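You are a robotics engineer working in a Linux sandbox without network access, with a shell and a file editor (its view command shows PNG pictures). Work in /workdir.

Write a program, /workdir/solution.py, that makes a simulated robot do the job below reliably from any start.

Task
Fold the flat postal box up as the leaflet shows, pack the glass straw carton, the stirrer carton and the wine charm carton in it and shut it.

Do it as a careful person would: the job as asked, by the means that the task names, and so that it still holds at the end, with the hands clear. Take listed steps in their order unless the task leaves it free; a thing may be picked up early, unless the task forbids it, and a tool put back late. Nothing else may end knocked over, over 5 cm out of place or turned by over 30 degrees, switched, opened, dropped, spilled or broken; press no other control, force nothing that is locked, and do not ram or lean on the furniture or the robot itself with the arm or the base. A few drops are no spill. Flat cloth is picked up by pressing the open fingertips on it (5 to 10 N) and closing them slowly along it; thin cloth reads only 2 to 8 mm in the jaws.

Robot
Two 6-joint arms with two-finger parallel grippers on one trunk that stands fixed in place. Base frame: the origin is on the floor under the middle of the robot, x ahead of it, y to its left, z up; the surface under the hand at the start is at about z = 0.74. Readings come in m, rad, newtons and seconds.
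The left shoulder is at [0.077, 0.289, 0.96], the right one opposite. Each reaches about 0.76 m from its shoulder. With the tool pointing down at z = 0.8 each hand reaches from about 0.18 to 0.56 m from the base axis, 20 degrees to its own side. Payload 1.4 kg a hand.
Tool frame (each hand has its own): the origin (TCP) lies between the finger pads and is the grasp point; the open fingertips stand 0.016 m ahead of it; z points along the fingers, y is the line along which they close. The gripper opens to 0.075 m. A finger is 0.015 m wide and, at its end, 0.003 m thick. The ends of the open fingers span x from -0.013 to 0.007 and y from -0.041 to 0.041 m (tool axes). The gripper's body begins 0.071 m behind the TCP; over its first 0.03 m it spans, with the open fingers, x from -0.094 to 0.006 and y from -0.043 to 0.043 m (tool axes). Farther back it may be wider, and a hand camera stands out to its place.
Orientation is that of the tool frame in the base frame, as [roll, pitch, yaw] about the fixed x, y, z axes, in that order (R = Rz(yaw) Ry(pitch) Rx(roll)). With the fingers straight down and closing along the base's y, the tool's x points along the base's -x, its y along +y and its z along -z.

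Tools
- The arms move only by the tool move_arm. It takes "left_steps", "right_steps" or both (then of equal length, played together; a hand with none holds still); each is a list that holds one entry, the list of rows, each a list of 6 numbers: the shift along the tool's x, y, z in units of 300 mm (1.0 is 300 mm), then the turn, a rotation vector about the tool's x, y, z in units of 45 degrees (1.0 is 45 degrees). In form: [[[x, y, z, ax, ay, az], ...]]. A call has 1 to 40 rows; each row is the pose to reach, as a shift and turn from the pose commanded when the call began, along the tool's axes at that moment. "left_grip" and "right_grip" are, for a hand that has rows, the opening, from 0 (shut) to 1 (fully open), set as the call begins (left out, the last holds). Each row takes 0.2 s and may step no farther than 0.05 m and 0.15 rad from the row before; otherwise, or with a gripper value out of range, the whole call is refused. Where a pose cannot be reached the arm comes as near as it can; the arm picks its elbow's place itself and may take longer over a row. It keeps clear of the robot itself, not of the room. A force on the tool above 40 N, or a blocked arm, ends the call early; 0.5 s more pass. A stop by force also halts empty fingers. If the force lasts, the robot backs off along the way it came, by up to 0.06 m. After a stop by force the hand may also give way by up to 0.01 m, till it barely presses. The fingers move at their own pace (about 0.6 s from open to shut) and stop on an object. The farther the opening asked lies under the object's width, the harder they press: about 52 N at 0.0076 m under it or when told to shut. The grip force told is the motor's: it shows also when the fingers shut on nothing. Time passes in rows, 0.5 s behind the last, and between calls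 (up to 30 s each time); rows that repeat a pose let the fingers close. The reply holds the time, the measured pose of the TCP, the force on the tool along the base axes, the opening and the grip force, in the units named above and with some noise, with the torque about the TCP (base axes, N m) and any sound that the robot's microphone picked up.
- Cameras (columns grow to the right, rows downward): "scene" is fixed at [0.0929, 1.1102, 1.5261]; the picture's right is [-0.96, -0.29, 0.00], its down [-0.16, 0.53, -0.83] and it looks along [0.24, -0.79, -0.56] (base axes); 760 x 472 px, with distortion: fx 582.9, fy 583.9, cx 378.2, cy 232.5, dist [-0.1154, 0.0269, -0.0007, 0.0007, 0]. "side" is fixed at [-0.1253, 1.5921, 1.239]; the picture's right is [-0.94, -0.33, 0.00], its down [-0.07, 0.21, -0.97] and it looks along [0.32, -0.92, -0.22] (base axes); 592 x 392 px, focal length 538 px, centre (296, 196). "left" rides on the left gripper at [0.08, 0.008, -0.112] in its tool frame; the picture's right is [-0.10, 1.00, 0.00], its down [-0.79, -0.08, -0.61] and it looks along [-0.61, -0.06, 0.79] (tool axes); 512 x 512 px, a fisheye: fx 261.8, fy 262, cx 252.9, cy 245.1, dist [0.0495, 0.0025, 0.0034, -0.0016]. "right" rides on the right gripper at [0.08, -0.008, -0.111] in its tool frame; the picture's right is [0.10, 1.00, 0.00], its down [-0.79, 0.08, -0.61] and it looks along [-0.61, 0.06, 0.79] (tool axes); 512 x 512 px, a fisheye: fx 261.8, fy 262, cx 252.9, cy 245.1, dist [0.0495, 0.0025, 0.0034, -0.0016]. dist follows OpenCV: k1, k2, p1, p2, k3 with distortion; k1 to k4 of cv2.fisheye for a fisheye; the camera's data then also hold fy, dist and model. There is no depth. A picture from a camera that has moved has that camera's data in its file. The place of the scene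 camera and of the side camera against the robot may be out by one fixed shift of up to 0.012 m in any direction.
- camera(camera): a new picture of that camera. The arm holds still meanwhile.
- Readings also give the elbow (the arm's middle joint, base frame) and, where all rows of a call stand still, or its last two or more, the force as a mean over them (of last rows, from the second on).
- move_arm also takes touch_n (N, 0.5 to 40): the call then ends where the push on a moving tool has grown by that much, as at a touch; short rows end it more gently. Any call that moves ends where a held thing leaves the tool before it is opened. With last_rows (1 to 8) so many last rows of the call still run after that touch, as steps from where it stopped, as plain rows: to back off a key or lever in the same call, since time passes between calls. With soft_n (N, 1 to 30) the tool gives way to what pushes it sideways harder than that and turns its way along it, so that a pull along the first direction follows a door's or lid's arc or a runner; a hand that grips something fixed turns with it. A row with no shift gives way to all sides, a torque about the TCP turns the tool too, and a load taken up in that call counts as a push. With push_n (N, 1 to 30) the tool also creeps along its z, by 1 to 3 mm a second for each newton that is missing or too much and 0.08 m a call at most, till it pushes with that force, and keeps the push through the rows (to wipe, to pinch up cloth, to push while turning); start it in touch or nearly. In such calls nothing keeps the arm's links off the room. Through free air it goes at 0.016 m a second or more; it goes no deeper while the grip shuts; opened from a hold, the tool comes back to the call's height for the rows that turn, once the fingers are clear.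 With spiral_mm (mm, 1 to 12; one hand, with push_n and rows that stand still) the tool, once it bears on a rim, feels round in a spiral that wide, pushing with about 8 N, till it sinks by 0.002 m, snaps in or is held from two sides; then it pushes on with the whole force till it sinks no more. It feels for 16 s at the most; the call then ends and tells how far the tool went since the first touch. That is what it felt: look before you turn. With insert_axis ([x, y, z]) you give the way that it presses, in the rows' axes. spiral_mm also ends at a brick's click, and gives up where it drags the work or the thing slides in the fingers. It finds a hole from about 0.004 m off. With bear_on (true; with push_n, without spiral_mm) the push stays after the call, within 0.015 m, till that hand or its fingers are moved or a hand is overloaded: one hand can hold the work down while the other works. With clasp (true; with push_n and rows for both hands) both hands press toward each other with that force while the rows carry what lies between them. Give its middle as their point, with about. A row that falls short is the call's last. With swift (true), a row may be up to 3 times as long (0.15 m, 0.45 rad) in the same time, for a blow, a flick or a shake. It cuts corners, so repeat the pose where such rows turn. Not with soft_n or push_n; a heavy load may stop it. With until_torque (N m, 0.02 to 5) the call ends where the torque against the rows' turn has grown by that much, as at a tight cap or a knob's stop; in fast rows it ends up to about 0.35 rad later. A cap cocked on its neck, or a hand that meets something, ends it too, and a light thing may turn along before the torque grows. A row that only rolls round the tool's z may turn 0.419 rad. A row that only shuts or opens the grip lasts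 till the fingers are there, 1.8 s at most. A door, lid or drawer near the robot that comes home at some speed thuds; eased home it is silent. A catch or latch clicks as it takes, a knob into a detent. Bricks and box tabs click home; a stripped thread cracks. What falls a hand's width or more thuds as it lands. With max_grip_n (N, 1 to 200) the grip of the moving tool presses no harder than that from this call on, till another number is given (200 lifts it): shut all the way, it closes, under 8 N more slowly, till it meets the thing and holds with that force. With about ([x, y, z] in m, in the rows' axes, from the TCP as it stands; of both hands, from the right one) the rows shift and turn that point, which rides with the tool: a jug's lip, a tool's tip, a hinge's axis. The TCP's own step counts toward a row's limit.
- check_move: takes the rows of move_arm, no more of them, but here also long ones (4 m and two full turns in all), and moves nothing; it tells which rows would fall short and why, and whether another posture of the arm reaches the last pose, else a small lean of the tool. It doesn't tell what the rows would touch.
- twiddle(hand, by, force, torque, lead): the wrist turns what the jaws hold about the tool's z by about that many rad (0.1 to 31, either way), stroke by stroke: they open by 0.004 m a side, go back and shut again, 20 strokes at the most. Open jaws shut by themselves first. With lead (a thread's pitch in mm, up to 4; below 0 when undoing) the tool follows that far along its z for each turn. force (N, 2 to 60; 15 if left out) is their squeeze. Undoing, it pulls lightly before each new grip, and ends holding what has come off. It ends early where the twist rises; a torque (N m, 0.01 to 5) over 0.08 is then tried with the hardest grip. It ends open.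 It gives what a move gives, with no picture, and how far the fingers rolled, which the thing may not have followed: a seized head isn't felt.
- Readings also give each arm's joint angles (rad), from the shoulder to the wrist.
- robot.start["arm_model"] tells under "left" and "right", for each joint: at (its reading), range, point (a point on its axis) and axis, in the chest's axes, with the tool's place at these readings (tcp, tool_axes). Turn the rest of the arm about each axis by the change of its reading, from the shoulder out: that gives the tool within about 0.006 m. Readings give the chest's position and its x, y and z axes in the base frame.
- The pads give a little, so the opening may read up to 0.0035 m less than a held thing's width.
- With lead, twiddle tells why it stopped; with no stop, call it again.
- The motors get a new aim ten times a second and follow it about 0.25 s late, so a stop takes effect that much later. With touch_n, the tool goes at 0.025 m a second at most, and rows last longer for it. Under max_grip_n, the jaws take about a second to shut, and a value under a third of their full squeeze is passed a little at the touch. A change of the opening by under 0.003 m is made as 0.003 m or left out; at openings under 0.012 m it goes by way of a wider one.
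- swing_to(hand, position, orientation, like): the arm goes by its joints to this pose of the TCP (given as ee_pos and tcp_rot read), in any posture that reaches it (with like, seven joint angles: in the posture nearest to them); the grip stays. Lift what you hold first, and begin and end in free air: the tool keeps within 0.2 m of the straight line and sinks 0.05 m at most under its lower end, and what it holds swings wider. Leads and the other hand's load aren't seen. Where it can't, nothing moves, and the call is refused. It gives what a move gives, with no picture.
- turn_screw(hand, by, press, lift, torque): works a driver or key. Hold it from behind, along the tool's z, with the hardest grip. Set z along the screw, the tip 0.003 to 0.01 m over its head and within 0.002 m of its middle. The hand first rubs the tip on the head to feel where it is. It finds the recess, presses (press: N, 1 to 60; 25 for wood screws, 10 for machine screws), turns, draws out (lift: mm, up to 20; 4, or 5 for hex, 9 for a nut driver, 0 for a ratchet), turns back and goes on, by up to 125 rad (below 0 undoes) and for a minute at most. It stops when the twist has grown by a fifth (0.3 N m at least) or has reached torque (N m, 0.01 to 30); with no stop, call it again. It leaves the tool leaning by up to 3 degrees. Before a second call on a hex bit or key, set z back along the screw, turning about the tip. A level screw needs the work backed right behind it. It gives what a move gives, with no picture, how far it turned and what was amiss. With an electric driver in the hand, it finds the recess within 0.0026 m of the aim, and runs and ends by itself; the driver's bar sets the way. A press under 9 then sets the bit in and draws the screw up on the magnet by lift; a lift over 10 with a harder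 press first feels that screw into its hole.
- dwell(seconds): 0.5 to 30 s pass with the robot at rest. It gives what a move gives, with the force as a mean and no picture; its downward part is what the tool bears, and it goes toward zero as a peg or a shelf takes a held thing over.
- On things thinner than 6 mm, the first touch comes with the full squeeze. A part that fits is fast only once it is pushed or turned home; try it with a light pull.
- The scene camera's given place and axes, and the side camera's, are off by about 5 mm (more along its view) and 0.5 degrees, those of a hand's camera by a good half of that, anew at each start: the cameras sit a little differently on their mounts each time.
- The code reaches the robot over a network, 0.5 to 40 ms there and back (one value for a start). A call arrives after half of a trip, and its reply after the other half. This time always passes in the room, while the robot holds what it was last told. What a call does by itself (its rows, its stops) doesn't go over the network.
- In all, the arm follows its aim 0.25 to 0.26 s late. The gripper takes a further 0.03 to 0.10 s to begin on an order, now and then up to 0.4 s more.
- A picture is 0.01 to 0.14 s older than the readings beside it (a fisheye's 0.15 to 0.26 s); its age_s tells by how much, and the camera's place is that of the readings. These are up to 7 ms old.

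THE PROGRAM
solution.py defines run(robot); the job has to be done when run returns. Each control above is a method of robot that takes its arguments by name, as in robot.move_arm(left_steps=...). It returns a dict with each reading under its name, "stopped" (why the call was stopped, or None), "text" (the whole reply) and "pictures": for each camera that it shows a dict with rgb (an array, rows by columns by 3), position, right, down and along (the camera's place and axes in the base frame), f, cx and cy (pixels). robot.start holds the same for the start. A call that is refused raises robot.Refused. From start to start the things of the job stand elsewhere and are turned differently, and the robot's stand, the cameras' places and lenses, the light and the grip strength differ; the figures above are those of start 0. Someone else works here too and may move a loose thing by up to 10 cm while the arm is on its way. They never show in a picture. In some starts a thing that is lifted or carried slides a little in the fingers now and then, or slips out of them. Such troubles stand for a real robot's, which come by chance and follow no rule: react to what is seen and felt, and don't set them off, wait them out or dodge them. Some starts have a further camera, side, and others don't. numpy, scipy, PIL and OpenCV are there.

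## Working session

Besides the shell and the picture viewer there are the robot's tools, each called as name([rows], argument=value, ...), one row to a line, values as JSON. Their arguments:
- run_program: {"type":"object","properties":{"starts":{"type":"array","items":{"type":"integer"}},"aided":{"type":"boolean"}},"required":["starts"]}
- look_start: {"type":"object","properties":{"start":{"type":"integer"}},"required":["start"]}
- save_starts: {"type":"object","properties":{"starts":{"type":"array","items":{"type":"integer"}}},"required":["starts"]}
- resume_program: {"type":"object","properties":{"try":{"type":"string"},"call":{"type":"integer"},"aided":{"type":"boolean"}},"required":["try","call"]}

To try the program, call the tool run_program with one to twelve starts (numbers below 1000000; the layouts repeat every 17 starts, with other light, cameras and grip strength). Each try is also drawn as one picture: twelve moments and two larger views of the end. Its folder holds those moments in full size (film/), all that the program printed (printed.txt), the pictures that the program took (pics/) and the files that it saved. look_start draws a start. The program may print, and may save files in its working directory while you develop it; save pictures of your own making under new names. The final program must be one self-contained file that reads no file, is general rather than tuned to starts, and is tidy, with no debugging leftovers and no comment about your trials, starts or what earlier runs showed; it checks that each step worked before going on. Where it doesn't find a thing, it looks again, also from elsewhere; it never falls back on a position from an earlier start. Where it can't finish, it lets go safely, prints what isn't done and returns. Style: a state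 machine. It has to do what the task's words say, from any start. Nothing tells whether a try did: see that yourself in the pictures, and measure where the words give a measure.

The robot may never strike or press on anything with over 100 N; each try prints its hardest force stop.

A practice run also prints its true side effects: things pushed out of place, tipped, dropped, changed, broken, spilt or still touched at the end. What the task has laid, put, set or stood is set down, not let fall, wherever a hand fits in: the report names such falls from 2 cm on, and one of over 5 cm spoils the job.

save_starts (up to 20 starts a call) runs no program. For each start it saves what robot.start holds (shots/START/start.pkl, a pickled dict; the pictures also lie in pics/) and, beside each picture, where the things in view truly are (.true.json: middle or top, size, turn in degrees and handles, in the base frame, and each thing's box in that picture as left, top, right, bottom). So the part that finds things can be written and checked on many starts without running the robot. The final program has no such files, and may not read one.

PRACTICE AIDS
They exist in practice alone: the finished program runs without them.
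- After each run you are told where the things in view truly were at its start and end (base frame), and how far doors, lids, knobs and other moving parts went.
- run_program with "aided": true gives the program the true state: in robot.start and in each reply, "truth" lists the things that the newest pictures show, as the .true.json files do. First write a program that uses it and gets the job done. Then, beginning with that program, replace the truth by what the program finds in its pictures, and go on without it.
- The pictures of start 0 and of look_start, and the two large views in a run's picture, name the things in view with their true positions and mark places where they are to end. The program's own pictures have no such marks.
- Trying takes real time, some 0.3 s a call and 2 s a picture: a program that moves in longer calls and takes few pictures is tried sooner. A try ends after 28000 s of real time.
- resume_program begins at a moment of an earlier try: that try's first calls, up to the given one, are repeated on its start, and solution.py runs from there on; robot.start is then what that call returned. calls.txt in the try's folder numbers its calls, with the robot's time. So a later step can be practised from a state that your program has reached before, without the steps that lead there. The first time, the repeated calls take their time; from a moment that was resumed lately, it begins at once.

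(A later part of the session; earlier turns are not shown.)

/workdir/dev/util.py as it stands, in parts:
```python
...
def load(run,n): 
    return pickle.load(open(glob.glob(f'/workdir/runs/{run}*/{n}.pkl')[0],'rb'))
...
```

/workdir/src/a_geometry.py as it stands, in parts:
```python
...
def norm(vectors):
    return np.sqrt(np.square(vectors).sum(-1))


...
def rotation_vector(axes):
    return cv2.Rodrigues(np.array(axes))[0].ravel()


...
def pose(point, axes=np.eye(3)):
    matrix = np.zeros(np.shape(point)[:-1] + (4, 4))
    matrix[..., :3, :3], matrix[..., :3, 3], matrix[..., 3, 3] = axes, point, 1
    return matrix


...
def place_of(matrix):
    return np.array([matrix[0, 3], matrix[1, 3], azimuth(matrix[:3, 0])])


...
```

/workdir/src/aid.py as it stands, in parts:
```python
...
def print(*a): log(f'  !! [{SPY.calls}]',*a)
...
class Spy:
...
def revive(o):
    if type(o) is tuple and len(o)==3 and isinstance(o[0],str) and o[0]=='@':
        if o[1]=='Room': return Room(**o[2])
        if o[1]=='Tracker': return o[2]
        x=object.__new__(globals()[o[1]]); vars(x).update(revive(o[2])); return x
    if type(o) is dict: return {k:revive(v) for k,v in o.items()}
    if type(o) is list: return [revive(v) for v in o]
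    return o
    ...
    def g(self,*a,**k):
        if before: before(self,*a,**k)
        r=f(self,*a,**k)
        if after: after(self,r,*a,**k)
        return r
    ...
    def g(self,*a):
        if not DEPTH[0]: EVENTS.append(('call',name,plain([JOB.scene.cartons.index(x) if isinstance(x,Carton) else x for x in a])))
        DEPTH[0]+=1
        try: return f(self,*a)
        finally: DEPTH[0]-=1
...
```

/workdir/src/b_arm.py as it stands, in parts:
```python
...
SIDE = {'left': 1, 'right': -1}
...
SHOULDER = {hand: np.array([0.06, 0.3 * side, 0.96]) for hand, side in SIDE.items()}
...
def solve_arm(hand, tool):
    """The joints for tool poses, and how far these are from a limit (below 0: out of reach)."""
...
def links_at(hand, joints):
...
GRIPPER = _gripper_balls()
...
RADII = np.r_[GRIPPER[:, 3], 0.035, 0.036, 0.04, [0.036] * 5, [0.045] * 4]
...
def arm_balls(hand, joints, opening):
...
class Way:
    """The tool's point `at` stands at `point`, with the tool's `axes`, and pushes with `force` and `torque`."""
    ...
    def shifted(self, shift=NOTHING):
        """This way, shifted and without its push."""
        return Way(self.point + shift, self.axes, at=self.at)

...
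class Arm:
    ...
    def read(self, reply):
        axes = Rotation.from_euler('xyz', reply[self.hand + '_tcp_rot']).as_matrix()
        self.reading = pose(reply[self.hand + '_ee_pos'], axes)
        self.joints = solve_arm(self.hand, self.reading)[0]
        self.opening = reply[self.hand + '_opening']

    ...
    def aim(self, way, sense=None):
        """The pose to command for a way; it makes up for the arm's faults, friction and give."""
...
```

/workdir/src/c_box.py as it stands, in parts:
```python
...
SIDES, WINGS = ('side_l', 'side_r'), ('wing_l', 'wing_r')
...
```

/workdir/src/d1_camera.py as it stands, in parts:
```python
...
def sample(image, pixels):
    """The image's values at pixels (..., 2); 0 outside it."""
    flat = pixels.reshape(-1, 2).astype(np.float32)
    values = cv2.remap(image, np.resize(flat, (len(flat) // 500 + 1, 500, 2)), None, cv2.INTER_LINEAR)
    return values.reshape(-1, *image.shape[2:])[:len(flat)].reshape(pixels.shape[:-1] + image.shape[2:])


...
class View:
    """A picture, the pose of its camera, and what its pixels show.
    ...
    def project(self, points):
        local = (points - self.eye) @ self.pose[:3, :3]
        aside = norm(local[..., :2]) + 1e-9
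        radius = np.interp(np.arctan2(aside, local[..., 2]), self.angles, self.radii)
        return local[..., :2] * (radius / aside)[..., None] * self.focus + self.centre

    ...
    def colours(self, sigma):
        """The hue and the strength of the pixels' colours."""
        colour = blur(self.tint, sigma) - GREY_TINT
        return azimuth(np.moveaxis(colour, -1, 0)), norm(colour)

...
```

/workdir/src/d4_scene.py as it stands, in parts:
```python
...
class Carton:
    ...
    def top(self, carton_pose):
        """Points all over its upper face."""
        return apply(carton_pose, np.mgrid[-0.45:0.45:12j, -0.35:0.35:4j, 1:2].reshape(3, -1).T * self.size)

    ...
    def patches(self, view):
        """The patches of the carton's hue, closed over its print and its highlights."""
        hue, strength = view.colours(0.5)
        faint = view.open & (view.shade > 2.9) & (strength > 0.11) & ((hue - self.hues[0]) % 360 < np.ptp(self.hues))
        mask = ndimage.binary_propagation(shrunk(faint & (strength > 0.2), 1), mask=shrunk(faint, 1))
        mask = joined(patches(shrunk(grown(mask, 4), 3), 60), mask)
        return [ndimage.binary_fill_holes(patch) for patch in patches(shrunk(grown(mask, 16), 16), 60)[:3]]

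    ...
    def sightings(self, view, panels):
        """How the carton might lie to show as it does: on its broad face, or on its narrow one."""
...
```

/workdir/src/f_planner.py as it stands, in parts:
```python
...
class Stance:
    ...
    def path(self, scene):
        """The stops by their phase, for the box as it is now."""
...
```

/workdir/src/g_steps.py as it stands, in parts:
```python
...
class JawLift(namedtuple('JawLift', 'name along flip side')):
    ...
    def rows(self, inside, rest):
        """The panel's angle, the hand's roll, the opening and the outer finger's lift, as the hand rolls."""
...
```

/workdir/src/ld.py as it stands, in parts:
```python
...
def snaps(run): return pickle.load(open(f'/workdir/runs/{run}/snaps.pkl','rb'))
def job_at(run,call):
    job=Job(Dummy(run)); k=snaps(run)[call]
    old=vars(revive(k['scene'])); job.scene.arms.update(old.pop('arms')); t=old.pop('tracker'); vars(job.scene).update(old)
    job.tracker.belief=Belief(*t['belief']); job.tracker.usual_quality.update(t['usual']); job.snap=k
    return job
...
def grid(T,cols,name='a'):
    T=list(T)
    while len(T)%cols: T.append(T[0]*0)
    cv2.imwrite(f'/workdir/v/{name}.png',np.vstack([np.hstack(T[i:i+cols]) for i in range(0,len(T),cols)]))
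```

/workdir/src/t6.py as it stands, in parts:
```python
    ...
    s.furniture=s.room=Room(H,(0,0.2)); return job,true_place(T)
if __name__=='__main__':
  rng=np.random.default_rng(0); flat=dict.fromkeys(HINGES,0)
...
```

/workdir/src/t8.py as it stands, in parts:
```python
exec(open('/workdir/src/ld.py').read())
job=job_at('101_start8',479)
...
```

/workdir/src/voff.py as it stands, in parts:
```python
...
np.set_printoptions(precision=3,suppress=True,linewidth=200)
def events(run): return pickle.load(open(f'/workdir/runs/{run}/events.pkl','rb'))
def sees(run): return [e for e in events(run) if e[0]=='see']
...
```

View /workdir/v/a.png

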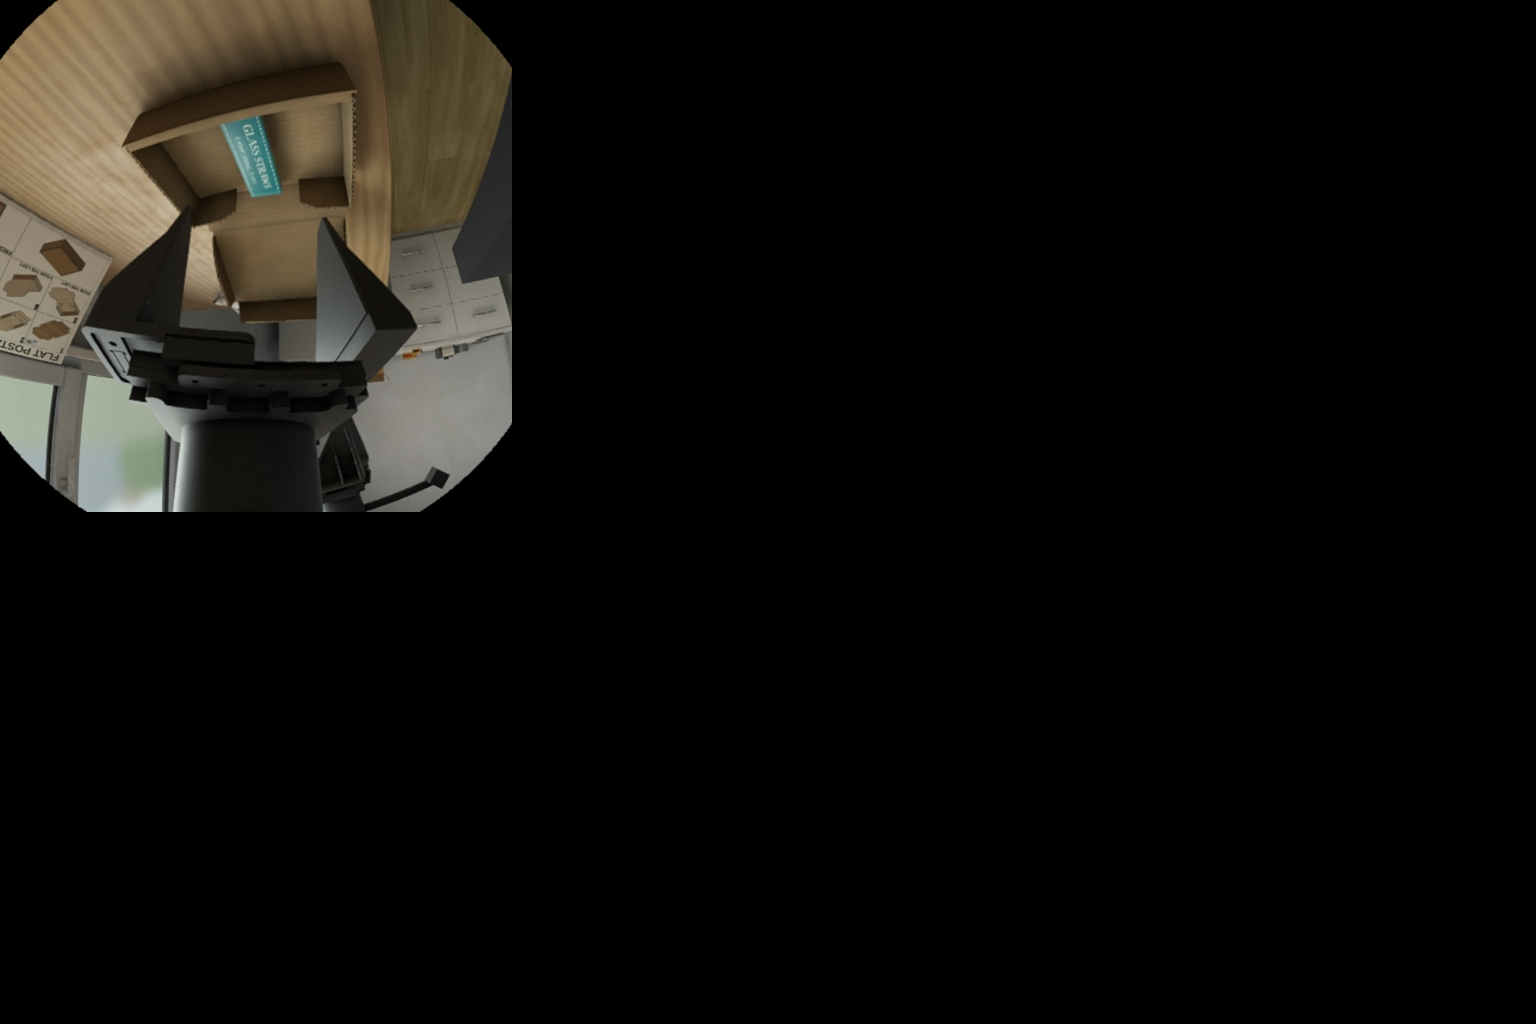

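```bash
cd /workdir/src; cat rp.py; cat > v26.py <<'P'
exec(open('/workdir/src/ld.py').read())
def views_of(run,calls):
    E=pickle.load(open(f'/workdir/runs/{run}/events.pkl','rb')); out=[]
    for e in E:
        if e[0]=='see' and e[3]['call'] in calls:
            arms={}
            for h,d in e[3]['arms'].items(): a=object.__new__(Arm); vars(a).update(d); arms[h]=a
            p=dict(e[2]); p['rgb']=cv2.imdecode(p['rgb'],1)[...,::-1]
            v=View(e[1],p,arms); v.info=e[3]; out.append(v)
    return out
if __name__=='__main__':
    job=job_at('107_start12',889); c=job.scene.cartons[2]; T=[]
    for v in views_of('107_start12',[894,836,872]):
        im=np.uint8(v.rgb-4)[...,::-1].copy()
        for p in c.patches(v): cv2.drawContours(im,cv2.findContours(np.uint8(p),0,1)[0],-1,(0,255,0))
        for q in v.project(c.top(c.pose)): cv2.circle(im,tuple(np.int32(q)),1,(255,255,0))
        print([(round(s.merit,2),place_of(s.pose)) for s in c.sightings(v,job.scene.panels)],place_of(c.pose),c.size)
        hue,st=v.colours(0.5); px=v.project(c.top(c.pose)); print('hue',np.percentile(sample(np.float32(hue),px),[10,30,50,70,90]),'str',np.percentile(sample(np.float32(st),px),[10,30,50,70,90]),'shade',np.percentile(sample(v.shade,px),[10,50,90]))
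        T.append(im)
    grid(T,3)
P
python3 v26.py
```

```text
# offline replay of the tracker from events: replay(run, on) calls on(kind,args,scene,info) after each call
exec(open('/workdir/src/voff.py').read())
def replay(run,on=None,first=0,last=1e9,before=None):
    EV=events(run); sc=Scene(pickle.load(open('/workdir/shots/0/start.pkl','rb'))); V={}; S=[e for e in EV if e[0]=='see']; cur=None
    if first:
        SN=pickle.load(open(f'/workdir/runs/{run}/snaps.pkl','rb')); first=max(c for c in SN if c<=first); t=SN[first]['scene'][2]['tracker'][2]
        sc.tracker.belief=Belief(*t['belief']); sc.tracker.usual_quality.update(t['usual'])
        for h in SIDE: sc.arms[h].faults=sc.tracker.belief.state[FAULTS[h]]
    def arg(a):
        if type(a) is tuple and a[:2]==('@','View'):
            if a[2] not in V:
                e=S[a[2]]; A={h:arm_of(e,h) for h in SIDE}
                for h in SIDE: A[h].faults=sc.arms[h].faults
                V[a[2]]=View(e[1],{**e[2],'rgb':rgb_of(e)},A); V[a[2]].id=a[2]; V[a[2]].e=e
                for k in list(V)[:-14]: del V[k]
            return V[a[2]]
        return [arg(x) for x in a] if type(a) is list else a
    for e in EV:
        if e[0]=='see': cur=e
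        if cur and cur[3]['call']>last: break
        if e[0]!='call' or first and (not cur or cur[3]['call']<=first): continue
        a=arg(e[2])
        if e[1]=='find': a[0]=sc.cartons[a[0]]
        if e[1]=='see_grip': continue
        if before: before(e[1],a,sc,cur)
        r=getattr(sc.tracker if hasattr(sc.tracker,e[1]) else sc,e[1])(*a)
        if on: on(e[1],a,sc,cur,r)
    return sc
[(np.float64(0.95), array([  0.387,  -0.256, 129.218])), (np.float64(0.95), array([  0.387,  -0.256, 129.241])), (np.float64(0.05), array([  0.384,  -0.241, 133.015])), (np.float64(-0.05), array([  0.395,  -0.254, 135.42 ]))] [  0.385  -0.257 128.47 ] [0.075 0.045 0.02 ]
hue [-7.41  -6.437 -4.743 -3.605  5.783] str [0.273 0.392 0.415 0.431 0.447] shade [4.688 4.735 4.861]
[(np.float64(0.96), array([  0.387,  -0.256, 129.21 ])), (np.float64(0.96), array([  0.387,  -0.256, 129.207])), (np.float64(-0.18), array([  0.383,  -0.245, 147.165])), (np.float64(-0.28), array([  0.39 ,  -0.256, 145.741]))] [  0.385  -0.257 128.47 ] [0.075 0.045 0.02 ]
hue [-6.288 -4.831 -3.733 -1.699  7.225] str [0.29  0.402 0.437 0.456 0.465] shade [4.793 4.828 4.997]
[(np.float64(-0.3), array([ 0.387, -0.241, 39.633])), (np.float64(0.04), array([  0.388,  -0.259, 130.036])), (np.float64(-0.45), array([ 0.38 , -0.231, 38.974]))] [  0.385  -0.257 128.47 ] [0.075 0.045 0.02 ]
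hue [-38.957 -36.736 -34.607 -33.925 -33.023] str [0.249 0.314 0.384 0.406 0.43 ] shade [4.767 4.815 4.946]
```

View /workdir/v/a.png

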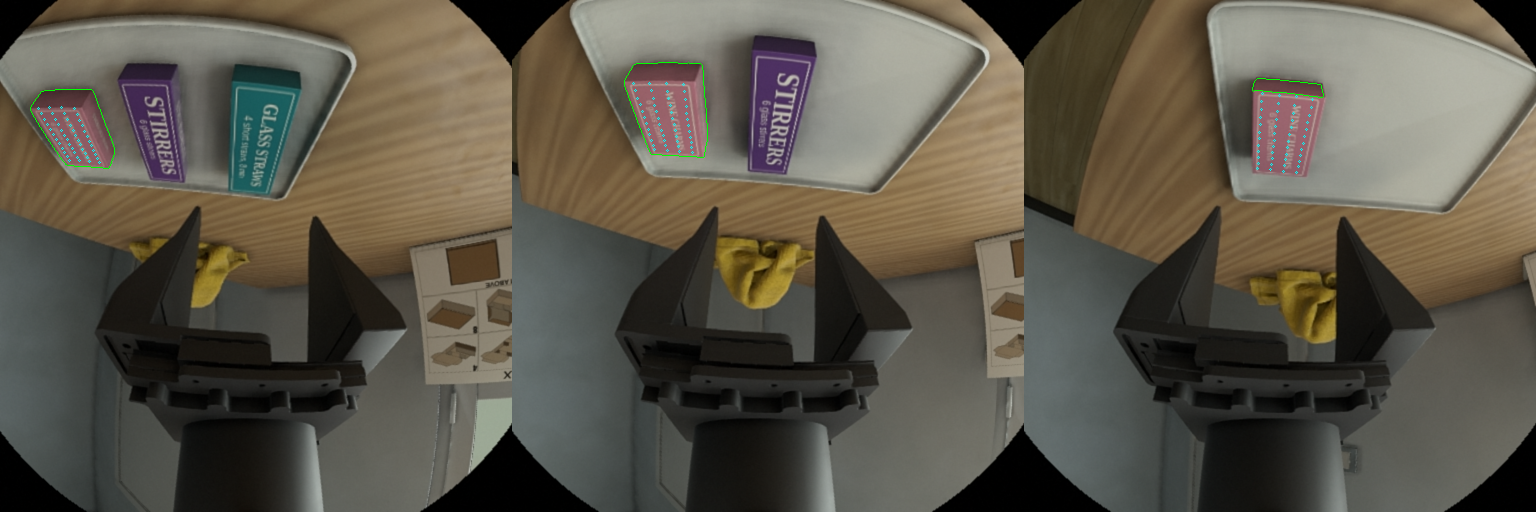

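```bash
cd /workdir; python3 src/tr.py 107_start3 99 122 side_r,ear_rf right | cut -c1-150;  python3 src/tr.py 107_start6 161 181 side_r,ear_rf right | cut -c1-150
```

```text
99 mo 17 -0 box(-3.4,3.4,0.2) | r [ -57.9 -150.9 15.1] e[-0.8 -1.1 -1.7] F[-0. 3.8 -1.2] o0.0 
100 mo 18 -0 box(-3.4,3.4,0.2) | r [ -58.3 -149.2 20.8] e[ 0.5 -1.9 -5.1] F[0. 4.2 0.1] o0.0 
101 mo 24 -0 box(-3.4,3.6,0.2) | r [ -57.8 -148.9 21.8] e[ 0.1 -0.7 -1.3] F[0. 4.6 0.9] o0.0 
102 mo 39 -0 box(-3.4,3.6,0.2) | r [ -57.8 -147.1 26.8] e[0. 5.1 6.7] F[-0. 4.9 2. ] o0.0 
103 mo 45 -0 box(-3.4,3.6,0.2) | r [ -57.7 -138.5 37. ] e[-0.3 -0.2 0.2] F[-0. 3.4 1.8] o0.0 
104 mo 50 -0 box(-3.4,3.6,0.2) | r [ -58. -134.7 41.3] e[nan nan nan] F[0. 3.1 2. ] o0.0 
105 mo 54 -0 box(-3.4,3.6,0.2) | r [ -54.7 -125.4 35. ] e[-0. -1.6 -2. ] F[-0. 3.2 2. ] o0.0 
106 mo 60 -0 box(-3.4,3.6,0.2) | r [ -54.7 -122.5 37. ] e[ 0.2 -0.2 -0.6] F[-0. 3.5 1.9] o0.0 
107 mo 62 -0 box(-3.4,3.6,0.2) | r [ -54.6 -118. 40.1] e[ 0.1 -3.5 -3.7] F[-0. 3.8 1.5] o0.0 
108 mo 65 -0 box(-3.4,3.6,0.2) | r [ -54.6 -116.5 40. ] e[ 0.2 -2.9 -1.5] F[0. 4.4 1.6] o0.0 
109 mo 71 -0 box(-3.4,3.6,0.2) | r [ -54.5 -114.1 41.4] e[ 0.2 -1.8 -1.9] F[-0. 4.8 1.4] o0.0 
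110 mo 77 -0 box(-3.4,3.6,0.2) | r [ -54.5 -110.5 42.3] e[nan nan nan] F[-0. 5.2 1. ] o0.0 
111 mo 84 -0 box(-3.4,3.6,0.2) | r [ -49.9 -111.6 40.3] e[-0.2 -0.5 -0.8] F[-0. 5.5 0.5] o0.0 
112 mo 93 -0 box(-3.4,3.6,0.2) | r [ -50.1 -106.4 39.9] e[ 0.1 0.4 -0.1] F[-0. 5.6 -0.2] o0.0 
113 mo 102 -0 box(-3.4,3.6,0.2) | r [ -50. -100.3 39.7] e[-0.4 0.7 0.1] F[ 0. 5.4 -1. ] o0.0 
114 mo 113 -0 box(-3.4,3.6,0.2) | r [-50.3 -93.9 39.4] e[-2.6 4.2 3.7] F[-0. 5.1 -1.8] o0.0 
115 mo 120 -0 box(-3.4,3.6,0.2) | r [-51.6 -84.9 38.8] e[-1.2 0. 1.8] F[-0. 3.5 -2.1] o0.0 
116 mo 128 -0 box(-3.4,3.6,0.2) | r [-51.8 -80.1 36.4] e[-1. 0.7 0.4] F[-0. 3.7 -2.8] o0.0 
117 mo 135 -1 box(-3.4,3.6,0.2) | r [-51.6 -75.2 32.4] e[-1.1 -0.1 1.3] F[-0. 3.3 -3.3] o0.0 
118 mo 136 -2 box(-3.4,3.8,0.3) | r [-51.7 -74.9 32.3] e[-0.3 0.6 2.8] F[ 0. 3.4 -3.5] o0.0 
119 mo 141 -12 box(-3.4,3.8,0.3) | r [-50. -72.2 27.9] e[-2.8 2.3 4.8] F[ 0. 6.6 -8.8] o0.0 
120 mo 147 -27 box(-3.4,3.8,0.3) | r [-50. -69.6 24.7] e[-4.5 2. 2.7] F[ -0. 9.3 -15.4] o0.0 
121 mo 144 -26 box(0.3,13.3,-1.3) | r [-50. -69.6 24.7] e[-1.7 9.1 4.4] F[ -0. 10.7 -17.9] o0.0 
122 mo 144 -25 box(0.3,13.3,-1.3) | r [-51.7 -60.4 29.1] e[ 0.4 -0.1 0.2] F[0. 0. 0.] o0.0 
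161 mo 16 0 box(1.0,-0.9,0.3) | r [ -58.2 -149.9 19.6] e[-1.1 -1.9 -3.9] F[-0. 4.3 0.2] o0.0 
162 mo 20 0 box(1.0,-0.9,0.3) | r [ -58.4 -149.5 21.7] e[-0.7 -1.7 -2.4] F[0. 4.6 1. ] o0.0 
163 mo 26 0 box(1.0,-0.9,0.3) | r [ -58.2 -148.6 25.2] e[-1. -0.6 -1.5] F[-0. 5.1 2. ] o0.0 
164 mo 34 0 box(1.1,-0.8,0.2) | r [ -58.4 -146.3 29.1] e[-0.6 1.7 2.4] F[0. 5. 2.5] o0.0 
165 mo 40 0 box(1.1,-0.8,0.2) | r [ -58.2 -141.4 36.2] e[-0.8 -0.7 -0.9] F[-0. 4. 2.3] o0.0 
166 mo 44 0 box(1.2,-0.7,0.3) | r [ -58.3 -137.7 39.5] e[-0.8 -2.1 -1.1] F[0. 4. 2.5] o0.0 
167 mo 55 0 box(1.2,-0.7,0.3) | r [ -58.3 -135.1 42.4] e[-0.7 2.3 2.3] F[0. 4. 2.7] o0.0 
168 mo 65 0 box(1.2,-0.7,0.3) | r [ -58.4 -127.5 47.2] e[nan nan nan] F[-0. 3.9 2.1] o0.0 
169 mo 70 0 box(1.2,-0.7,0.3) | r [ -52.6 -115.4 42.4] e[-0.5 -1.3 0.1] F[0. 3.8 1.1] o0.0 
170 mo 76 0 box(1.2,-0.7,0.3) | r [ -52.6 -110.8 44. ] e[nan nan nan] F[0. 4.1 0.7] o0.0 
171 mo 88 0 box(1.2,-0.7,0.3) | r [ -51.1 -112.8 41.4] e[ 0.1 2.5 -0.5] F[0. 4.3 0.3] o0.0 
172 mo 100 0 box(1.2,-0.7,0.3) | r [ -50.7 -104.4 40.7] e[-0.7 2.7 -1.1] F[ 0. 4. -0.5] o0.0 
173 mo 104 0 box(1.2,-0.7,0.3) | r [-50.9 -96. 39.7] e[-0.3 -3.1 -1.4] F[ 0. 3.5 -1.2] o0.0 
174 mo 112 0 box(1.2,-0.7,0.3) | r [-50.9 -93. 38.3] e[ 0.1 -1.4 -1.8] F[ 0. 3.8 -1.5] o0.0 
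175 mo 118 0 box(1.2,-0.7,0.3) | r [-50.6 -88.4 35.9] e[-1.1 -1.8 -0.9] F[ 0. 3.6 -2. ] o0.0 
176 mo 127 0 box(1.2,-0.7,0.3) | r [-51.1 -84.2 34.3] e[-2.3 -2. -3.1] F[-0. 3.5 -2.5] o0.0 
177 mo 134 -0 box(1.2,-0.7,0.3) | r [-52.1 -80.2 30.2] e[-1.4 -2.9 -1.9] F[-0. 3.1 -3. ] o0.0 
178 mo 135 -1 box(1.2,-0.7,0.3) | r [-52.1 -79.5 29.3] e[ 0.4 -4.7 0.7] F[ 0. 3.1 -3.2] o0.0 
179 mo 140 -10 box(1.2,-0.7,0.3) | r [-50. -73.4 29.5] e[-1. -6.8 -0.5] F[-0. 6.6 -8.8] o0.0 
180 mo 135 -8 box(7.2,6.9,-0.4) | r [-50. -70.5 26.2] e[ 1.7 -4. 1. ] F[ -0. 9.3 -15.4] o0.0 
181 mo 134 -8 box(7.4,7.4,-0.5) | r [-48.3 -74.5 27.2] e[ 0.1 -0.6 0.2] F[0. 0. 0.] o0.0 
```

```bash
cd /workdir/src; grep -n "blocked" ../runs/*/calls.txt | head -3 | cut -c1-400; cat > t10.py <<'P'
exec(open('/workdir/src/ld.py').read())
import glob
for d in sorted(glob.glob('/workdir/runs/10[17]_*')):
    run=os.path.basename(d); R=pickle.load(open(d+'/rec.pkl','rb')); S=snaps(run); rows=[]
    for k in R:
        for h in SIDE:
            w=k['ways'][h]
            if norm(w['force'])<13 and not k['r'].get('stopped') or k['name']!='move_arm': continue
            if norm(w['force'])<8: continue
            s=max(c for c in S if c<=k['call']); a=revive(S[s]['scene'][2]['arms'][h]); a.sense=np.zeros(6)
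            cmd=a.aim(Way(**w)); j=solve_arm(h,cmd)[0]
            rd=pose(k['r'][h+'_ee_pos'],Rotation.from_euler('xyz',k['r'][h+'_tcp_rot']).as_matrix())
            rows.append((norm(cmd[:3,3]-rd[:3,3]),norm(rotation_vector(cmd[:3,:3]@rd[:3,:3].T)),np.abs(j-solve_arm(h,rd)[0]).max(),k['call'],h[0],norm(w['force']),norm(np.array(k['r'][h+'_contact_force'])),str(k['r'].get('stopped'))[:60]))
    print(run)
    for r in [max(rows,key=lambda r:r[i]) for i in range(3)]+[r for r in rows if 'block' in r[-1] or 'force' in r[-1]]: print('   %.3f m %.2f rad joint %.2f call %d %s F %.0f read %.0f %s'%r)
P
python3 t10.py
```

```text
101_start11
   0.121 m 0.38 rad joint 0.15 call 187 l F 22 read 20 None
   0.121 m 0.38 rad joint 0.15 call 187 l F 22 read 20 None
   0.051 m 0.13 rad joint 0.18 call 76 l F 23 read 24 None
101_start5
   0.139 m 0.43 rad joint 0.21 call 206 l F 23 read 21 None
   0.139 m 0.44 rad joint 0.21 call 183 l F 22 read 20 None
   0.052 m 0.19 rad joint 0.23 call 53 l F 22 read 21 None
101_start8
   0.116 m 0.35 rad joint 0.17 call 211 l F 24 read 22 None
   0.116 m 0.35 rad joint 0.17 call 211 l F 24 read 22 None
   0.064 m 0.21 rad joint 0.29 call 53 l F 22 read 23 None
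101_start9
   0.121 m 0.36 rad joint 0.16 call 233 l F 23 read 22 None
   0.121 m 0.36 rad joint 0.16 call 233 l F 23 read 22 None
   0.055 m 0.18 rad joint 0.25 call 655 l F 23 read 24 None
107_start12
   0.141 m 0.42 rad joint 0.19 call 210 l F 23 read 21 None
   0.141 m 0.42 rad joint 0.19 call 210 l F 23 read 21 None
   0.059 m 0.20 rad joint 0.26 call 54 l F 22 read 23 None
107_start3
   0.160 m 0.38 rad joint 0.19 call 121 r F 21 read 2 stopped in row 2 (right hand): the arm was blocked (hand on 
   0.160 m 0.38 rad joint 0.19 call 121 r F 21 read 2 stopped in row 2 (right hand): the arm was blocked (hand on 
   0.046 m 0.17 rad joint 0.22 call 233 l F 24 read 23 None
   0.052 m 0.06 rad joint 0.10 call 121 l F 16 read 1 stopped in row 2 (right hand): the arm was blocked (hand on 
   0.160 m 0.38 rad joint 0.19 call 121 r F 21 read 2 stopped in row 2 (right hand): the arm was blocked (hand on 
107_start4
   0.114 m 0.33 rad joint 0.16 call 75 l F 23 read 1 stopped in row 1 (left hand): the force on the tool passed i
   0.114 m 0.33 rad joint 0.16 call 75 l F 23 read 1 stopped in row 1 (left hand): the force on the tool passed i
   0.056 m 0.23 rad joint 0.23 call 638 l F 21 read 21 None
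   0.114 m 0.33 rad joint 0.16 call 75 l F 23 read 1 stopped in row 1 (left hand): the force on the tool passed i
107_start6
   0.149 m 0.39 rad joint 0.20 call 180 r F 18 read 2 stopped in row 3 (right hand): the arm was blocked (hand on 
   0.149 m 0.39 rad joint 0.20 call 180 r F 18 read 2 stopped in row 3 (right hand): the arm was blocked (hand on 
   0.053 m 0.14 rad joint 0.24 call 749 l F 23 read 23 None
   0.041 m 0.08 rad joint 0.08 call 180 l F 16 read 1 stopped in row 3 (right hand): the arm was blocked (hand on 
   0.149 m 0.39 rad joint 0.20 call 180 r F 18 read 2 stopped in row 3 (right hand): the arm was blocked (hand on 
   0.041 m 0.11 rad joint 0.19 call 308 l F 24 read 2 stopped in row 1 (left hand): the force on the tool passed i
   0.031 m 0.04 rad joint 0.11 call 348 l F 25 read 1 stopped in row 2 (left hand): the force on the tool passed i
   0.042 m 0.14 rad joint 0.21 call 724 l F 21 read 2 stopped in row 1 (left hand): the force on the tool passed i
```

```bash
cd /workdir/src; sed -n '118,123p' ../runs/107_start3/calls.txt | cut -c1-300; cat > t10.py <<'P'
exec(open('/workdir/src/ld.py').read())
import glob
for d in sorted(glob.glob('/workdir/runs/10[17]_*')+glob.glob('/workdir/runs/095_*')):
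    run=os.path.basename(d); R=pickle.load(open(d+'/rec.pkl','rb')); S=snaps(run); rows={}
    for k in R:
        if k['name']!='move_arm' or min(k['angles'].get('side_l',0),0)<-9: continue
        for h in SIDE:
            w=k['ways'][h]; s=max(c for c in S if c<=k['call'])
            if S[s]['state']!='fold_sides' or max(k['angles'].get(n,0) for n in SIDES)<130 or norm(w['force'])<12 or k['ways'][h]['point'][2]<0.75: continue
            a=revive(S[s]['scene'][2]['arms'][h]); a.sense=np.zeros(6)
            c0=a.aim(Way(**w).shifted()); cmd=a.aim(Way(**w)); dj=solve_arm(h,cmd)[0]-solve_arm(h,c0)[0]
            row=(norm(cmd[:3,3]-c0[:3,3]),norm(rotation_vector(cmd[:3,:3]@c0[:3,:3].T)),k['call'],h[0],norm(w['force']),str(np.round(dj,2)),str(np.round(solve_arm(h,cmd)[0],2)),str(k['r'].get('stopped'))[33:50])
            rows[s]=max(rows.get(s,row),row)
    print(run)
    for r in rows.values(): print('   %.3f m %.2f rad call %d %s F %.0f %s %s %s'%r)
P
python3 t10.py
```

```text
118 213.9 s move_arm
119 215.1 s move_arm
120 216.2 s move_arm
121 217.6 s move_arm
122 218.3 s move_arm
123 220.0 s move_arm
095_start0
   0.072 m 0.11 rad call 245 r F 23 [ 0.06  0.11  0.04 -0.07  0.08  0.  ] [0.72 1.09 1.39 0.4  1.24 0.8 ] 
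   0.044 m 0.09 rad call 284 l F 21 [ 0.07  0.08  0.04 -0.06  0.01 -0.  ] [-0.01  0.8   1.88  0.54  0.98 -0.11] 
095_start104
   0.073 m 0.11 rad call 221 r F 23 [ 0.06  0.11  0.05 -0.07  0.07  0.  ] [0.71 1.1  1.37 0.42 1.21 0.72] 
   0.067 m 0.11 rad call 266 l F 25 [ 0.08  0.1   0.06 -0.09 -0.01  0.  ] [ 0.05  0.94  1.66  0.59  1.04 -0.06] 
095_start13
   0.063 m 0.11 rad call 247 r F 22 [ 0.05  0.1   0.04 -0.06  0.07 -0.  ] [0.57 0.97 1.57 0.34 1.16 0.68] 
   0.055 m 0.13 rad call 287 l F 22 [ 0.07  0.09  0.03 -0.09  0.09 -0.02] [0.12 0.96 1.69 0.56 0.92 0.03] 
095_start5
101_start11
   0.068 m 0.18 rad call 137 r F 22 [-0.02  0.09  0.02 -0.    0.13  0.  ] [0.79 0.88 1.81 0.05 1.68 1.69] 
   0.103 m 0.22 rad call 277 r F 25 [ 0.09  0.13  0.08 -0.02  0.05  0.  ] [0.72 1.21 1.2  0.96 1.22 1.63] 
101_start5
   0.112 m 0.28 rad call 135 r F 22 [-0.06  0.11  0.05  0.04  0.15 -0.01] [ 0.96  1.05  1.5   0.18  1.41 -1.25] 
   0.088 m 0.15 rad call 268 r F 23 [ 0.08  0.12  0.07 -0.05  0.01  0.01] [0.7  1.24 1.11 0.99 1.27 1.59] 
101_start8
   0.031 m 0.11 rad call 120 l F 25 [ 0.01  0.08 -0.01 -0.05  0.11  0.  ] [-0.02  0.5   2.43 -0.26  1.44  1.16] 
   0.083 m 0.19 rad call 273 r F 19 [ 0.06  0.1   0.06  0.02  0.02 -0.  ] [0.74 1.05 1.42 0.74 1.23 1.75] 
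101_start9
   0.040 m 0.17 rad call 161 l F 20 [-0.    0.04 -0.02 -0.14  0.12  0.03] [-0.03  0.42  2.42 -0.02  1.46  1.68] 
   0.090 m 0.20 rad call 342 r F 21 [ 0.07  0.11  0.06  0.01  0.02 -0.  ] [0.78 1.09 1.37 0.78 1.25 1.79] 
107_start12
   0.035 m 0.14 rad call 145 l F 25 [ 0.01  0.05 -0.02 -0.15  0.08  0.02] [ 0.15  0.41  2.42 -0.1   1.54  1.31] 
   0.137 m 0.35 rad call 273 r F 22 [ 0.09  0.13  0.09  0.13  0.05 -0.03] [0.67 1.2  1.32 0.47 1.07 0.73] 
107_start3
   0.161 m 0.38 rad call 121 r F 21 [ 0.03  0.13  0.08  0.16 -0.01 -0.03] [1.05 1.32 1.12 0.27 1.64 1.69] e arm was blocked
   0.093 m 0.20 rad call 178 r F 18 [ 0.08  0.1   0.06  0.02  0.03 -0.  ] [0.79 1.21 1.1  0.88 1.21 1.81] 
   0.035 m 0.11 rad call 275 l F 21 [ 0.04  0.08  0.02 -0.06  0.09 -0.02] [-0.26  0.6   2.31  0.07  0.94  0.16] 
107_start4
   0.122 m 0.27 rad call 205 r F 21 [ 0.08  0.13  0.08  0.06  0.02 -0.01] [0.87 1.32 1.   0.63 1.21 0.93] 
   0.052 m 0.09 rad call 349 l F 25 [ 0.07  0.11  0.04 -0.09  0.02 -0.  ] [-0.3   0.74  2.    0.4   1.01  0.07] 
107_start6
   0.154 m 0.41 rad call 180 r F 18 [ 0.08  0.12  0.09  0.2  -0.02 -0.03] [0.89 1.18 1.36 0.31 1.17 1.11] e arm was blocked
   0.154 m 0.38 rad call 212 r F 21 [ 0.09  0.13  0.09  0.15  0.1  -0.04] [0.9  1.4  1.02 0.58 1.06 1.49] 
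   0.031 m 0.09 rad call 393 l F 22 [ 0.04  0.06  0.03 -0.04  0.07 -0.  ] [-0.64  0.56  2.39  0.21  1.12  0.9 ] 
```

```bash
cd /workdir; cat > src/t11.py <<'P'
import sys,pickle,numpy as np
exec(open('/workdir/src/a_geometry.py').read()); exec(open('/workdir/src/b_arm.py').read())
np.set_printoptions(precision=0,suppress=True,linewidth=200)
def show(run,a,b,name,h='left'):
    R=pickle.load(open(f'/workdir/runs/{run}/rec.pkl','rb')); print(run,name)
    for k,n in zip(R,R[1:]):
        if a<=k['call']<=b and k['name']=='move_arm':
            w=k['ways'][h]; r=k['r']; B=k['box'][:3,:3].T
            rd=Rotation.from_euler('xyz',r[h+'_tcp_rot']).as_matrix()
            print(' ',k['call'],'%5.1f'%k['angles'].get(name,np.nan),'o%.1f g%.0f'%(r[h+'_opening']*1e3,r[h+'_grasp_force']),'F',B@w['force'],'read',B@np.array(r[h+'_contact_force']),'e',B@(n['points'][h]-w['point'])*1e3,'rot',np.degrees(B@rotation_vector(rd@w['axes'].T)),'z',np.round((B@w['axes'][:,2])*10))
if __name__=='__main__':
    show(sys.argv[1],int(sys.argv[2]),int(sys.argv[3]),*sys.argv[4:])
P
python3 src/t11.py 107_start6 46 57 side_r; python3 src/t11.py 107_start6 110 123 side_r;  python3 src/t11.py 107_start6 301 308 side_l; python3 src/t11.py 107_start6 347 348 side_l; python3 src/t11.py 107_start4 68 75 side_r;python3 src/t11.py 107_start12 585 598 wing_l
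```

```text
107_start6 side_r
  46   0.0 o72.3 g4 F [ -0.   0. -16.] read [-2.  2. 18.] e [-4. -6. -0.] rot [-1. -1.  5.] z [ -0.   0. -10.]
  47   0.9 o67.2 g7 F [ -0.   6. -24.] read [  2. -11.  21.] e [-2. -3. -2.] rot [-1. -2.  5.] z [ -0.   0. -10.]
  48   3.9 o64.8 g10 F [ -0.   6. -23.] read [ 0. -9. 21.] e [-2. -3. -2.] rot [-1. -1.  5.] z [  0.   0. -10.]
  49   6.8 o64.6 g9 F [ -0.   6. -22.] read [  0. -10.  20.] e [-2. -3. -2.] rot [-1. -0.  5.] z [  0.  -0. -10.]
  50   9.7 o64.5 g8 F [ -0.   6. -21.] read [-0. -9. 19.] e [-2. -3. -2.] rot [-1. -0.  5.] z [  0.  -1. -10.]
  51  13.6 o64.3 g7 F [  0.   6. -20.] read [  2. -12.  18.] e [-2. -2. -2.] rot [-1. -0.  5.] z [  0.  -1. -10.]
  52   1.7 o26.1 g0 F [  0.   7. -21.] read [-2. -4. 16.] e [-1. 14. -4.] rot [2. 0. 5.] z [  0.  -2. -10.]
  53   1.7 o66.3 g0 F [  0.   7. -21.] read [-1. -4. 17.] e [ 1.  9. -5.] rot [-1.  0.  5.] z [  0.  -2. -10.]
  54   1.7 o75.0 g0 F [ 0.  0. -3.] read [ 3. -4. -1.] e [-3. -4.  2.] rot [-3.  0.  4.] z [  0.  -2. -10.]
  55   1.7 o75.0 g0 F [0. 0. 0.] read [-4.  6. -3.] e [ -2. -36.   1.] rot [-1. -0.  5.] z [  0.  -1. -10.]
  56   1.7 o75.0 g0 F [0. 0. 0.] read [ 1. -5. -1.] e [-2.  1. -1.] rot [-4.  2.  4.] z [ 4. -5. -8.]
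107_start6 side_r
  110  13.4 o69.8 g6 F [  0.   0. -16.] read [-0.  0. 18.] e [-1. -4. -0.] rot [-1. -1.  5.] z [  0.   0. -10.]
  111  14.8 o65.3 g10 F [  0.   6. -24.] read [  2. -12.  22.] e [ 1. -1. -2.] rot [-1. -1.  5.] z [  0.   0. -10.]
  112  17.2 o65.1 g8 F [ -0.   6. -24.] read [ 1. -8. 21.] e [ 0. -1. -2.] rot [-1. -1.  5.] z [  0.   0. -10.]
  113  20.3 o64.8 g8 F [ -0.   6. -24.] read [  3. -11.  20.] e [ 0. -1. -2.] rot [-1. -1.  6.] z [  0.  -0. -10.]
  114  23.8 o61.1 g15 F [  0.   6. -23.] read [ 0. -9. 22.] e [ 0. -1. -3.] rot [-1. -1.  6.] z [  0.  -1. -10.]
  115  26.9 o60.7 g12 F [ -0.   6. -23.] read [  2. -11.  20.] e [ 1. -1. -3.] rot [-0. -1.  5.] z [  0.  -1. -10.]
  116  31.5 o60.3 g9 F [  0.   5. -23.] read [  5. -10.  21.] e [ 0. -1. -3.] rot [-0. -1.  6.] z [  0.  -2. -10.]
  117  35.6 o59.8 g7 F [  0.   4. -23.] read [ 1. -9. 21.] e [ 0. -1. -3.] rot [-0. -0.  5.] z [  0.  -3. -10.]
  118  34.0 o49.3 g6 F [ -0.   3. -24.] read [-1. -5. 21.] e [ 1. -1. -4.] rot [-1. -0.  5.] z [-0. -3. -9.]
  119  15.2 o66.3 g0 F [ -0.   3. -24.] read [ 0. -5. 20.] e [ 2.  0. -7.] rot [-2.  0.  5.] z [-0. -3. -9.]
  120  15.2 o75.0 g0 F [ 0.  0. -3.] read [-3.  5.  0.] e [-6.  0.  1.] rot [-1.  1.  5.] z [-0. -3. -9.]
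  121  15.2 o75.0 g0 F [0. 0. 0.] read [-3.  5.  0.] e [  1. -38.   6.] rot [-1. -1.  5.] z [ -0.  -2. -10.]
  122  15.2 o75.0 g0 F [0. 0. 0.] read [-0.  6. -0.] e [-2. -0. -1.] rot [-5. -1.  4.] z [ 6.  2. -8.]
107_start6 side_l
  301  12.4 o72.1 g3 F [  0.  -0. -16.] read [ 2. -1. 18.] e [-1.  4. -1.] rot [ 1. -1.  5.] z [  0.  -0. -10.]
  302  13.3 o67.8 g12 F [ -0.  -6. -24.] read [ 1.  9. 24.] e [-2.  3. -2.] rot [ 2. -1.  5.] z [  0.  -0. -10.]
  303  16.8 o67.6 g10 F [ -0.  -6. -24.] read [-3.  8. 24.] e [-2.  4. -2.] rot [ 2. -1.  5.] z [ -0.  -0. -10.]
  304  19.7 o67.3 g9 F [  0.  -6. -23.] read [-2.  8. 22.] e [-2.  3. -2.] rot [ 1. -1.  5.] z [ -0.   0. -10.]
  305  23.0 o67.0 g8 F [ -0.  -6. -23.] read [-1.  8. 22.] e [-3.  3. -1.] rot [ 1. -2.  5.] z [ -0.   1. -10.]
  306  27.4 o63.8 g6 F [ -0.  -6. -23.] read [-2.  8. 22.] e [-3.  3. -1.] rot [ 2. -2.  5.] z [ -0.   1. -10.]
  307  31.2 o62.2 g9 F [ -0.  -5. -23.] read [-1.  7. 21.] e [-3.  3. -2.] rot [ 1. -2.  5.] z [  0.   2. -10.]
  308  12.7 o57.8 g0 F [ -0.  -4. -23.] read [2. 0. 2.] e [-4. 39. 10.] rot [ 3. -2.  5.] z [ -0.   3. -10.]
107_start6 side_l
  347  14.2 o69.1 g4 F [  0.  -0. -16.] read [ 0. -1. 19.] e [-0.  5. -2.] rot [ 1. -1.  5.] z [  0.  -0. -10.]
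  348  15.1 o65.1 g0 F [ -0.  -6. -24.] read [-1. -1.  1.] e [-2. 36. -2.] rot [ 1. -1.  5.] z [  0.  -0. -10.]
107_start4 side_r
  68   4.0 o68.9 g4 F [  0.   0. -16.] read [-4.  4. 18.] e [-1. -5. -1.] rot [-1.  1. -0.] z [  0.   0. -10.]
  69   5.0 o66.1 g7 F [  0.   6. -24.] read [  5. -12.  23.] e [ 1. -1. -2.] rot [-1.  1.  0.] z [  0.   0. -10.]
  70   7.2 o64.1 g12 F [ -0.   6. -24.] read [ 2. -9. 22.] e [ 0. -1. -3.] rot [-1.  1.  0.] z [ -0.   0. -10.]
  71  10.6 o64.1 g11 F [ -0.   6. -23.] read [  3. -10.  21.] e [ 1. -1. -2.] rot [-1.  1. -0.] z [ -0.  -0. -10.]
  72  13.2 o63.8 g10 F [  0.   6. -22.] read [ 3. -9. 19.] e [ 1. -1. -2.] rot [-0.  1. -0.] z [ -0.  -1. -10.]
  73  17.4 o63.6 g9 F [ -0.   6. -22.] read [  2. -10.  19.] e [ 1. -1. -2.] rot [-1.  1. -0.] z [ -0.  -1. -10.]
  74  21.4 o63.3 g7 F [ -0.   6. -22.] read [  3. -11.  19.] e [ 1. -1. -2.] rot [-0.  0. -0.] z [ -0.  -2. -10.]
  75   6.9 o59.1 g0 F [  0.   6. -22.] read [ 1. -0.  0.] e [  4. -37.   8.] rot [-2.  0.  0.] z [ -0.  -3. -10.]
107_start12 wing_l
  585  12.6 o68.8 g3 F [ -0.  -0. -16.] read [ 0.  2. 20.] e [-1.  7. -1.] rot [ 1.  1. -1.] z [  0.  -0. -10.]
  586  13.4 o64.8 g13 F [ -0.  -6. -24.] read [ 1.  9. 26.] e [-2.  2. -2.] rot [ 1.  1. -1.] z [  0.  -0. -10.]
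  587  16.7 o64.6 g12 F [ -0.  -6. -24.] read [-2.  9. 24.] e [-2.  2. -1.] rot [ 1.  1. -1.] z [  0.  -0. -10.]
  588  20.5 o64.2 g10 F [  0.  -6. -23.] read [-0.  9. 25.] e [-2.  2. -1.] rot [ 1.  1. -1.] z [  0.   0. -10.]
  589  24.2 o64.0 g8 F [  0.  -6. -23.] read [ 1. 10. 26.] e [-2.  2. -1.] rot [ 1.  1. -1.] z [  0.   1. -10.]
  590  28.9 o63.2 g14 F [ -0.  -6. -23.] read [ 0.  6. 24.] e [-2.  2. -1.] rot [ 1.  1. -1.] z [  0.   1. -10.]
  591  33.8 o62.4 g10 F [ -0.  -5. -23.] read [-0.  7. 24.] e [-2.  2. -1.] rot [ 1.  1. -1.] z [  0.   2. -10.]
  592  39.1 o59.6 g11 F [ -0.  -4. -24.] read [-1.  6. 24.] e [-2.  3. -1.] rot [ 1.  1. -1.] z [  0.   3. -10.]
  593  44.8 o57.6 g9 F [  0.  -3. -24.] read [ 0.  5. 23.] e [-2.  3. -1.] rot [ 1.  1. -1.] z [ 0.  3. -9.]
  595  21.3 o74.8 g0 F [ 0.  0. -3.] read [-0. -2.  1.] e [-1.  8.  1.] rot [ 2.  1. -0.] z [ 0.  3. -9.]
  596  21.3 o75.0 g0 F [0. 0. 0.] read [-0. -6. -2.] e [-1. 37.  5.] rot [ 1.  1. -0.] z [  0.   2. -10.]
  597  21.3 o75.0 g0 F [0. 0. 0.] read [-5.  3.  0.] e [ 0. -0. -0.] rot [0. 0. 0.] z [-6.  0. -8.]
```

```bash
cd /workdir/src; cat > t12.py <<'P'
exec(open('/workdir/src/ld.py').read())
def body_gap(p):
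    return norm(np.maximum(np.abs(p-[0,0,0.862])-[0.165,0.515,0.048],0))
seen=set()
for d in sorted(glob.glob('/workdir/runs/10[0-9]_*')+glob.glob('/workdir/runs/095_*')):
    run=os.path.basename(d)
    if not os.path.exists(d+'/rec.pkl'): continue
    R=pickle.load(open(d+'/rec.pkl','rb'))
    for k in R:
        for key,v in k['r'].items():
            if 'reach' in key and 'body' in str(v):
                h=key.split()[0]; rd=pose(k['r'][h+'_ee_pos'],Rotation.from_euler('xyz',k['r'][h+'_tcp_rot']).as_matrix())
                j=solve_arm(h,rd)[0]; tag=(run,h,k['call']//25)
                if tag in seen: continue
                seen.add(tag); B=arm_balls(h,j,k['r'][h+'_opening']); g=body_gap(B)-RADII; i=g.argmin()
                L=links_at(h,j); s=norm(B[:-9]-SHOULDER[h])-RADII[:-9]
                print(run,k['call'],h[0],np.round(j,2),'slab %.3f ball %d at'%(g[i],i-len(GRIPPER)),np.round(B[i],2),'shoulder %.3f %d'%(s.min(),s.argmin()-len(GRIPPER)),'wrist',np.round(L.wrist,2),str(v)[-26:])
P
python3 t12.py
```

```text
095_start5 137 l [ 0.6   0.28  2.57  0.26  1.62 -0.63] slab 0.015 ball -15 at [0.19 0.2  0.81] shoulder 0.143 -1 wrist [0.24 0.18 1.  ]  by 0.004 m and 0.017 rad)
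101_start9 471 r [0.91 0.7  1.87 0.22 1.53 1.49] slab 0.015 ball -1 at [0.2  0.1  0.87] shoulder 0.334 2 wrist [ 0.29 -0.01  0.99]  by 0.009 m and 0.035 rad)
107_start12 378 r [ 0.64  0.53  2.47 -0.46  1.4   1.31] slab 0.014 ball -1 at [ 0.2  -0.03  0.85] shoulder 0.207 2 wrist [ 0.26 -0.15  0.95]  by 0.017 m and 0.052 rad)
107_start3 513 r [ 1.05  0.43  2.35 -0.33  1.24 -1.13] slab -0.008 ball -12 at [0.18 0.04 0.88] shoulder 0.235 2 wrist [ 0.19 -0.06  0.99] rt by 0.007 m and 0.0 rad)
107_start4 448 r [ 0.53  0.52  2.5  -0.42  1.28  1.13] slab 0.014 ball -1 at [ 0.2  -0.07  0.85] shoulder 0.201 2 wrist [ 0.27 -0.18  0.95]  by 0.011 m and 0.035 rad)
107_start4 629 l [-0.11  0.21  2.67  0.24  1.54 -1.64] slab 0.029 ball -15 at [0.21 0.36 0.81] shoulder 0.159 2 wrist [0.25 0.32 1.  ]  by 0.006 m and 0.017 rad)
107_start4 650 l [-0.09 -0.23  2.47  0.77  1.58 -0.08] slab 0.040 ball -1 at [0.14 0.32 0.97] shoulder 0.056 -1 wrist [0.25 0.32 1.11]  by 0.006 m and 0.035 rad)
107_start4 687 l [-0.1  -0.23  2.47  0.77  1.58 -0.08] slab 0.039 ball -1 at [0.14 0.32 0.97] shoulder 0.055 -1 wrist [0.25 0.32 1.11]  by 0.009 m and 0.035 rad)
107_start4 702 l [ 0.36 -0.28  2.38  1.01  1.9   0.34] slab 0.043 ball -21 at [0.21 0.23 0.93] shoulder 0.063 -1 wrist [0.24 0.23 1.14]  by 0.006 m and 0.087 rad)
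107_start4 744 l [ 0.07 -0.14  2.43  0.9   1.79  0.32] slab 0.034 ball -22 at [0.21 0.35 0.91] shoulder 0.063 -1 wrist [0.27 0.29 1.11]  by 0.006 m and 0.122 rad)
107_start4 761 l [-0.07 -0.23  2.46  0.78  1.6  -0.04] slab 0.043 ball -1 at [0.14 0.31 0.98] shoulder 0.057 -1 wrist [0.25 0.31 1.12]  by 0.005 m and 0.017 rad)
```

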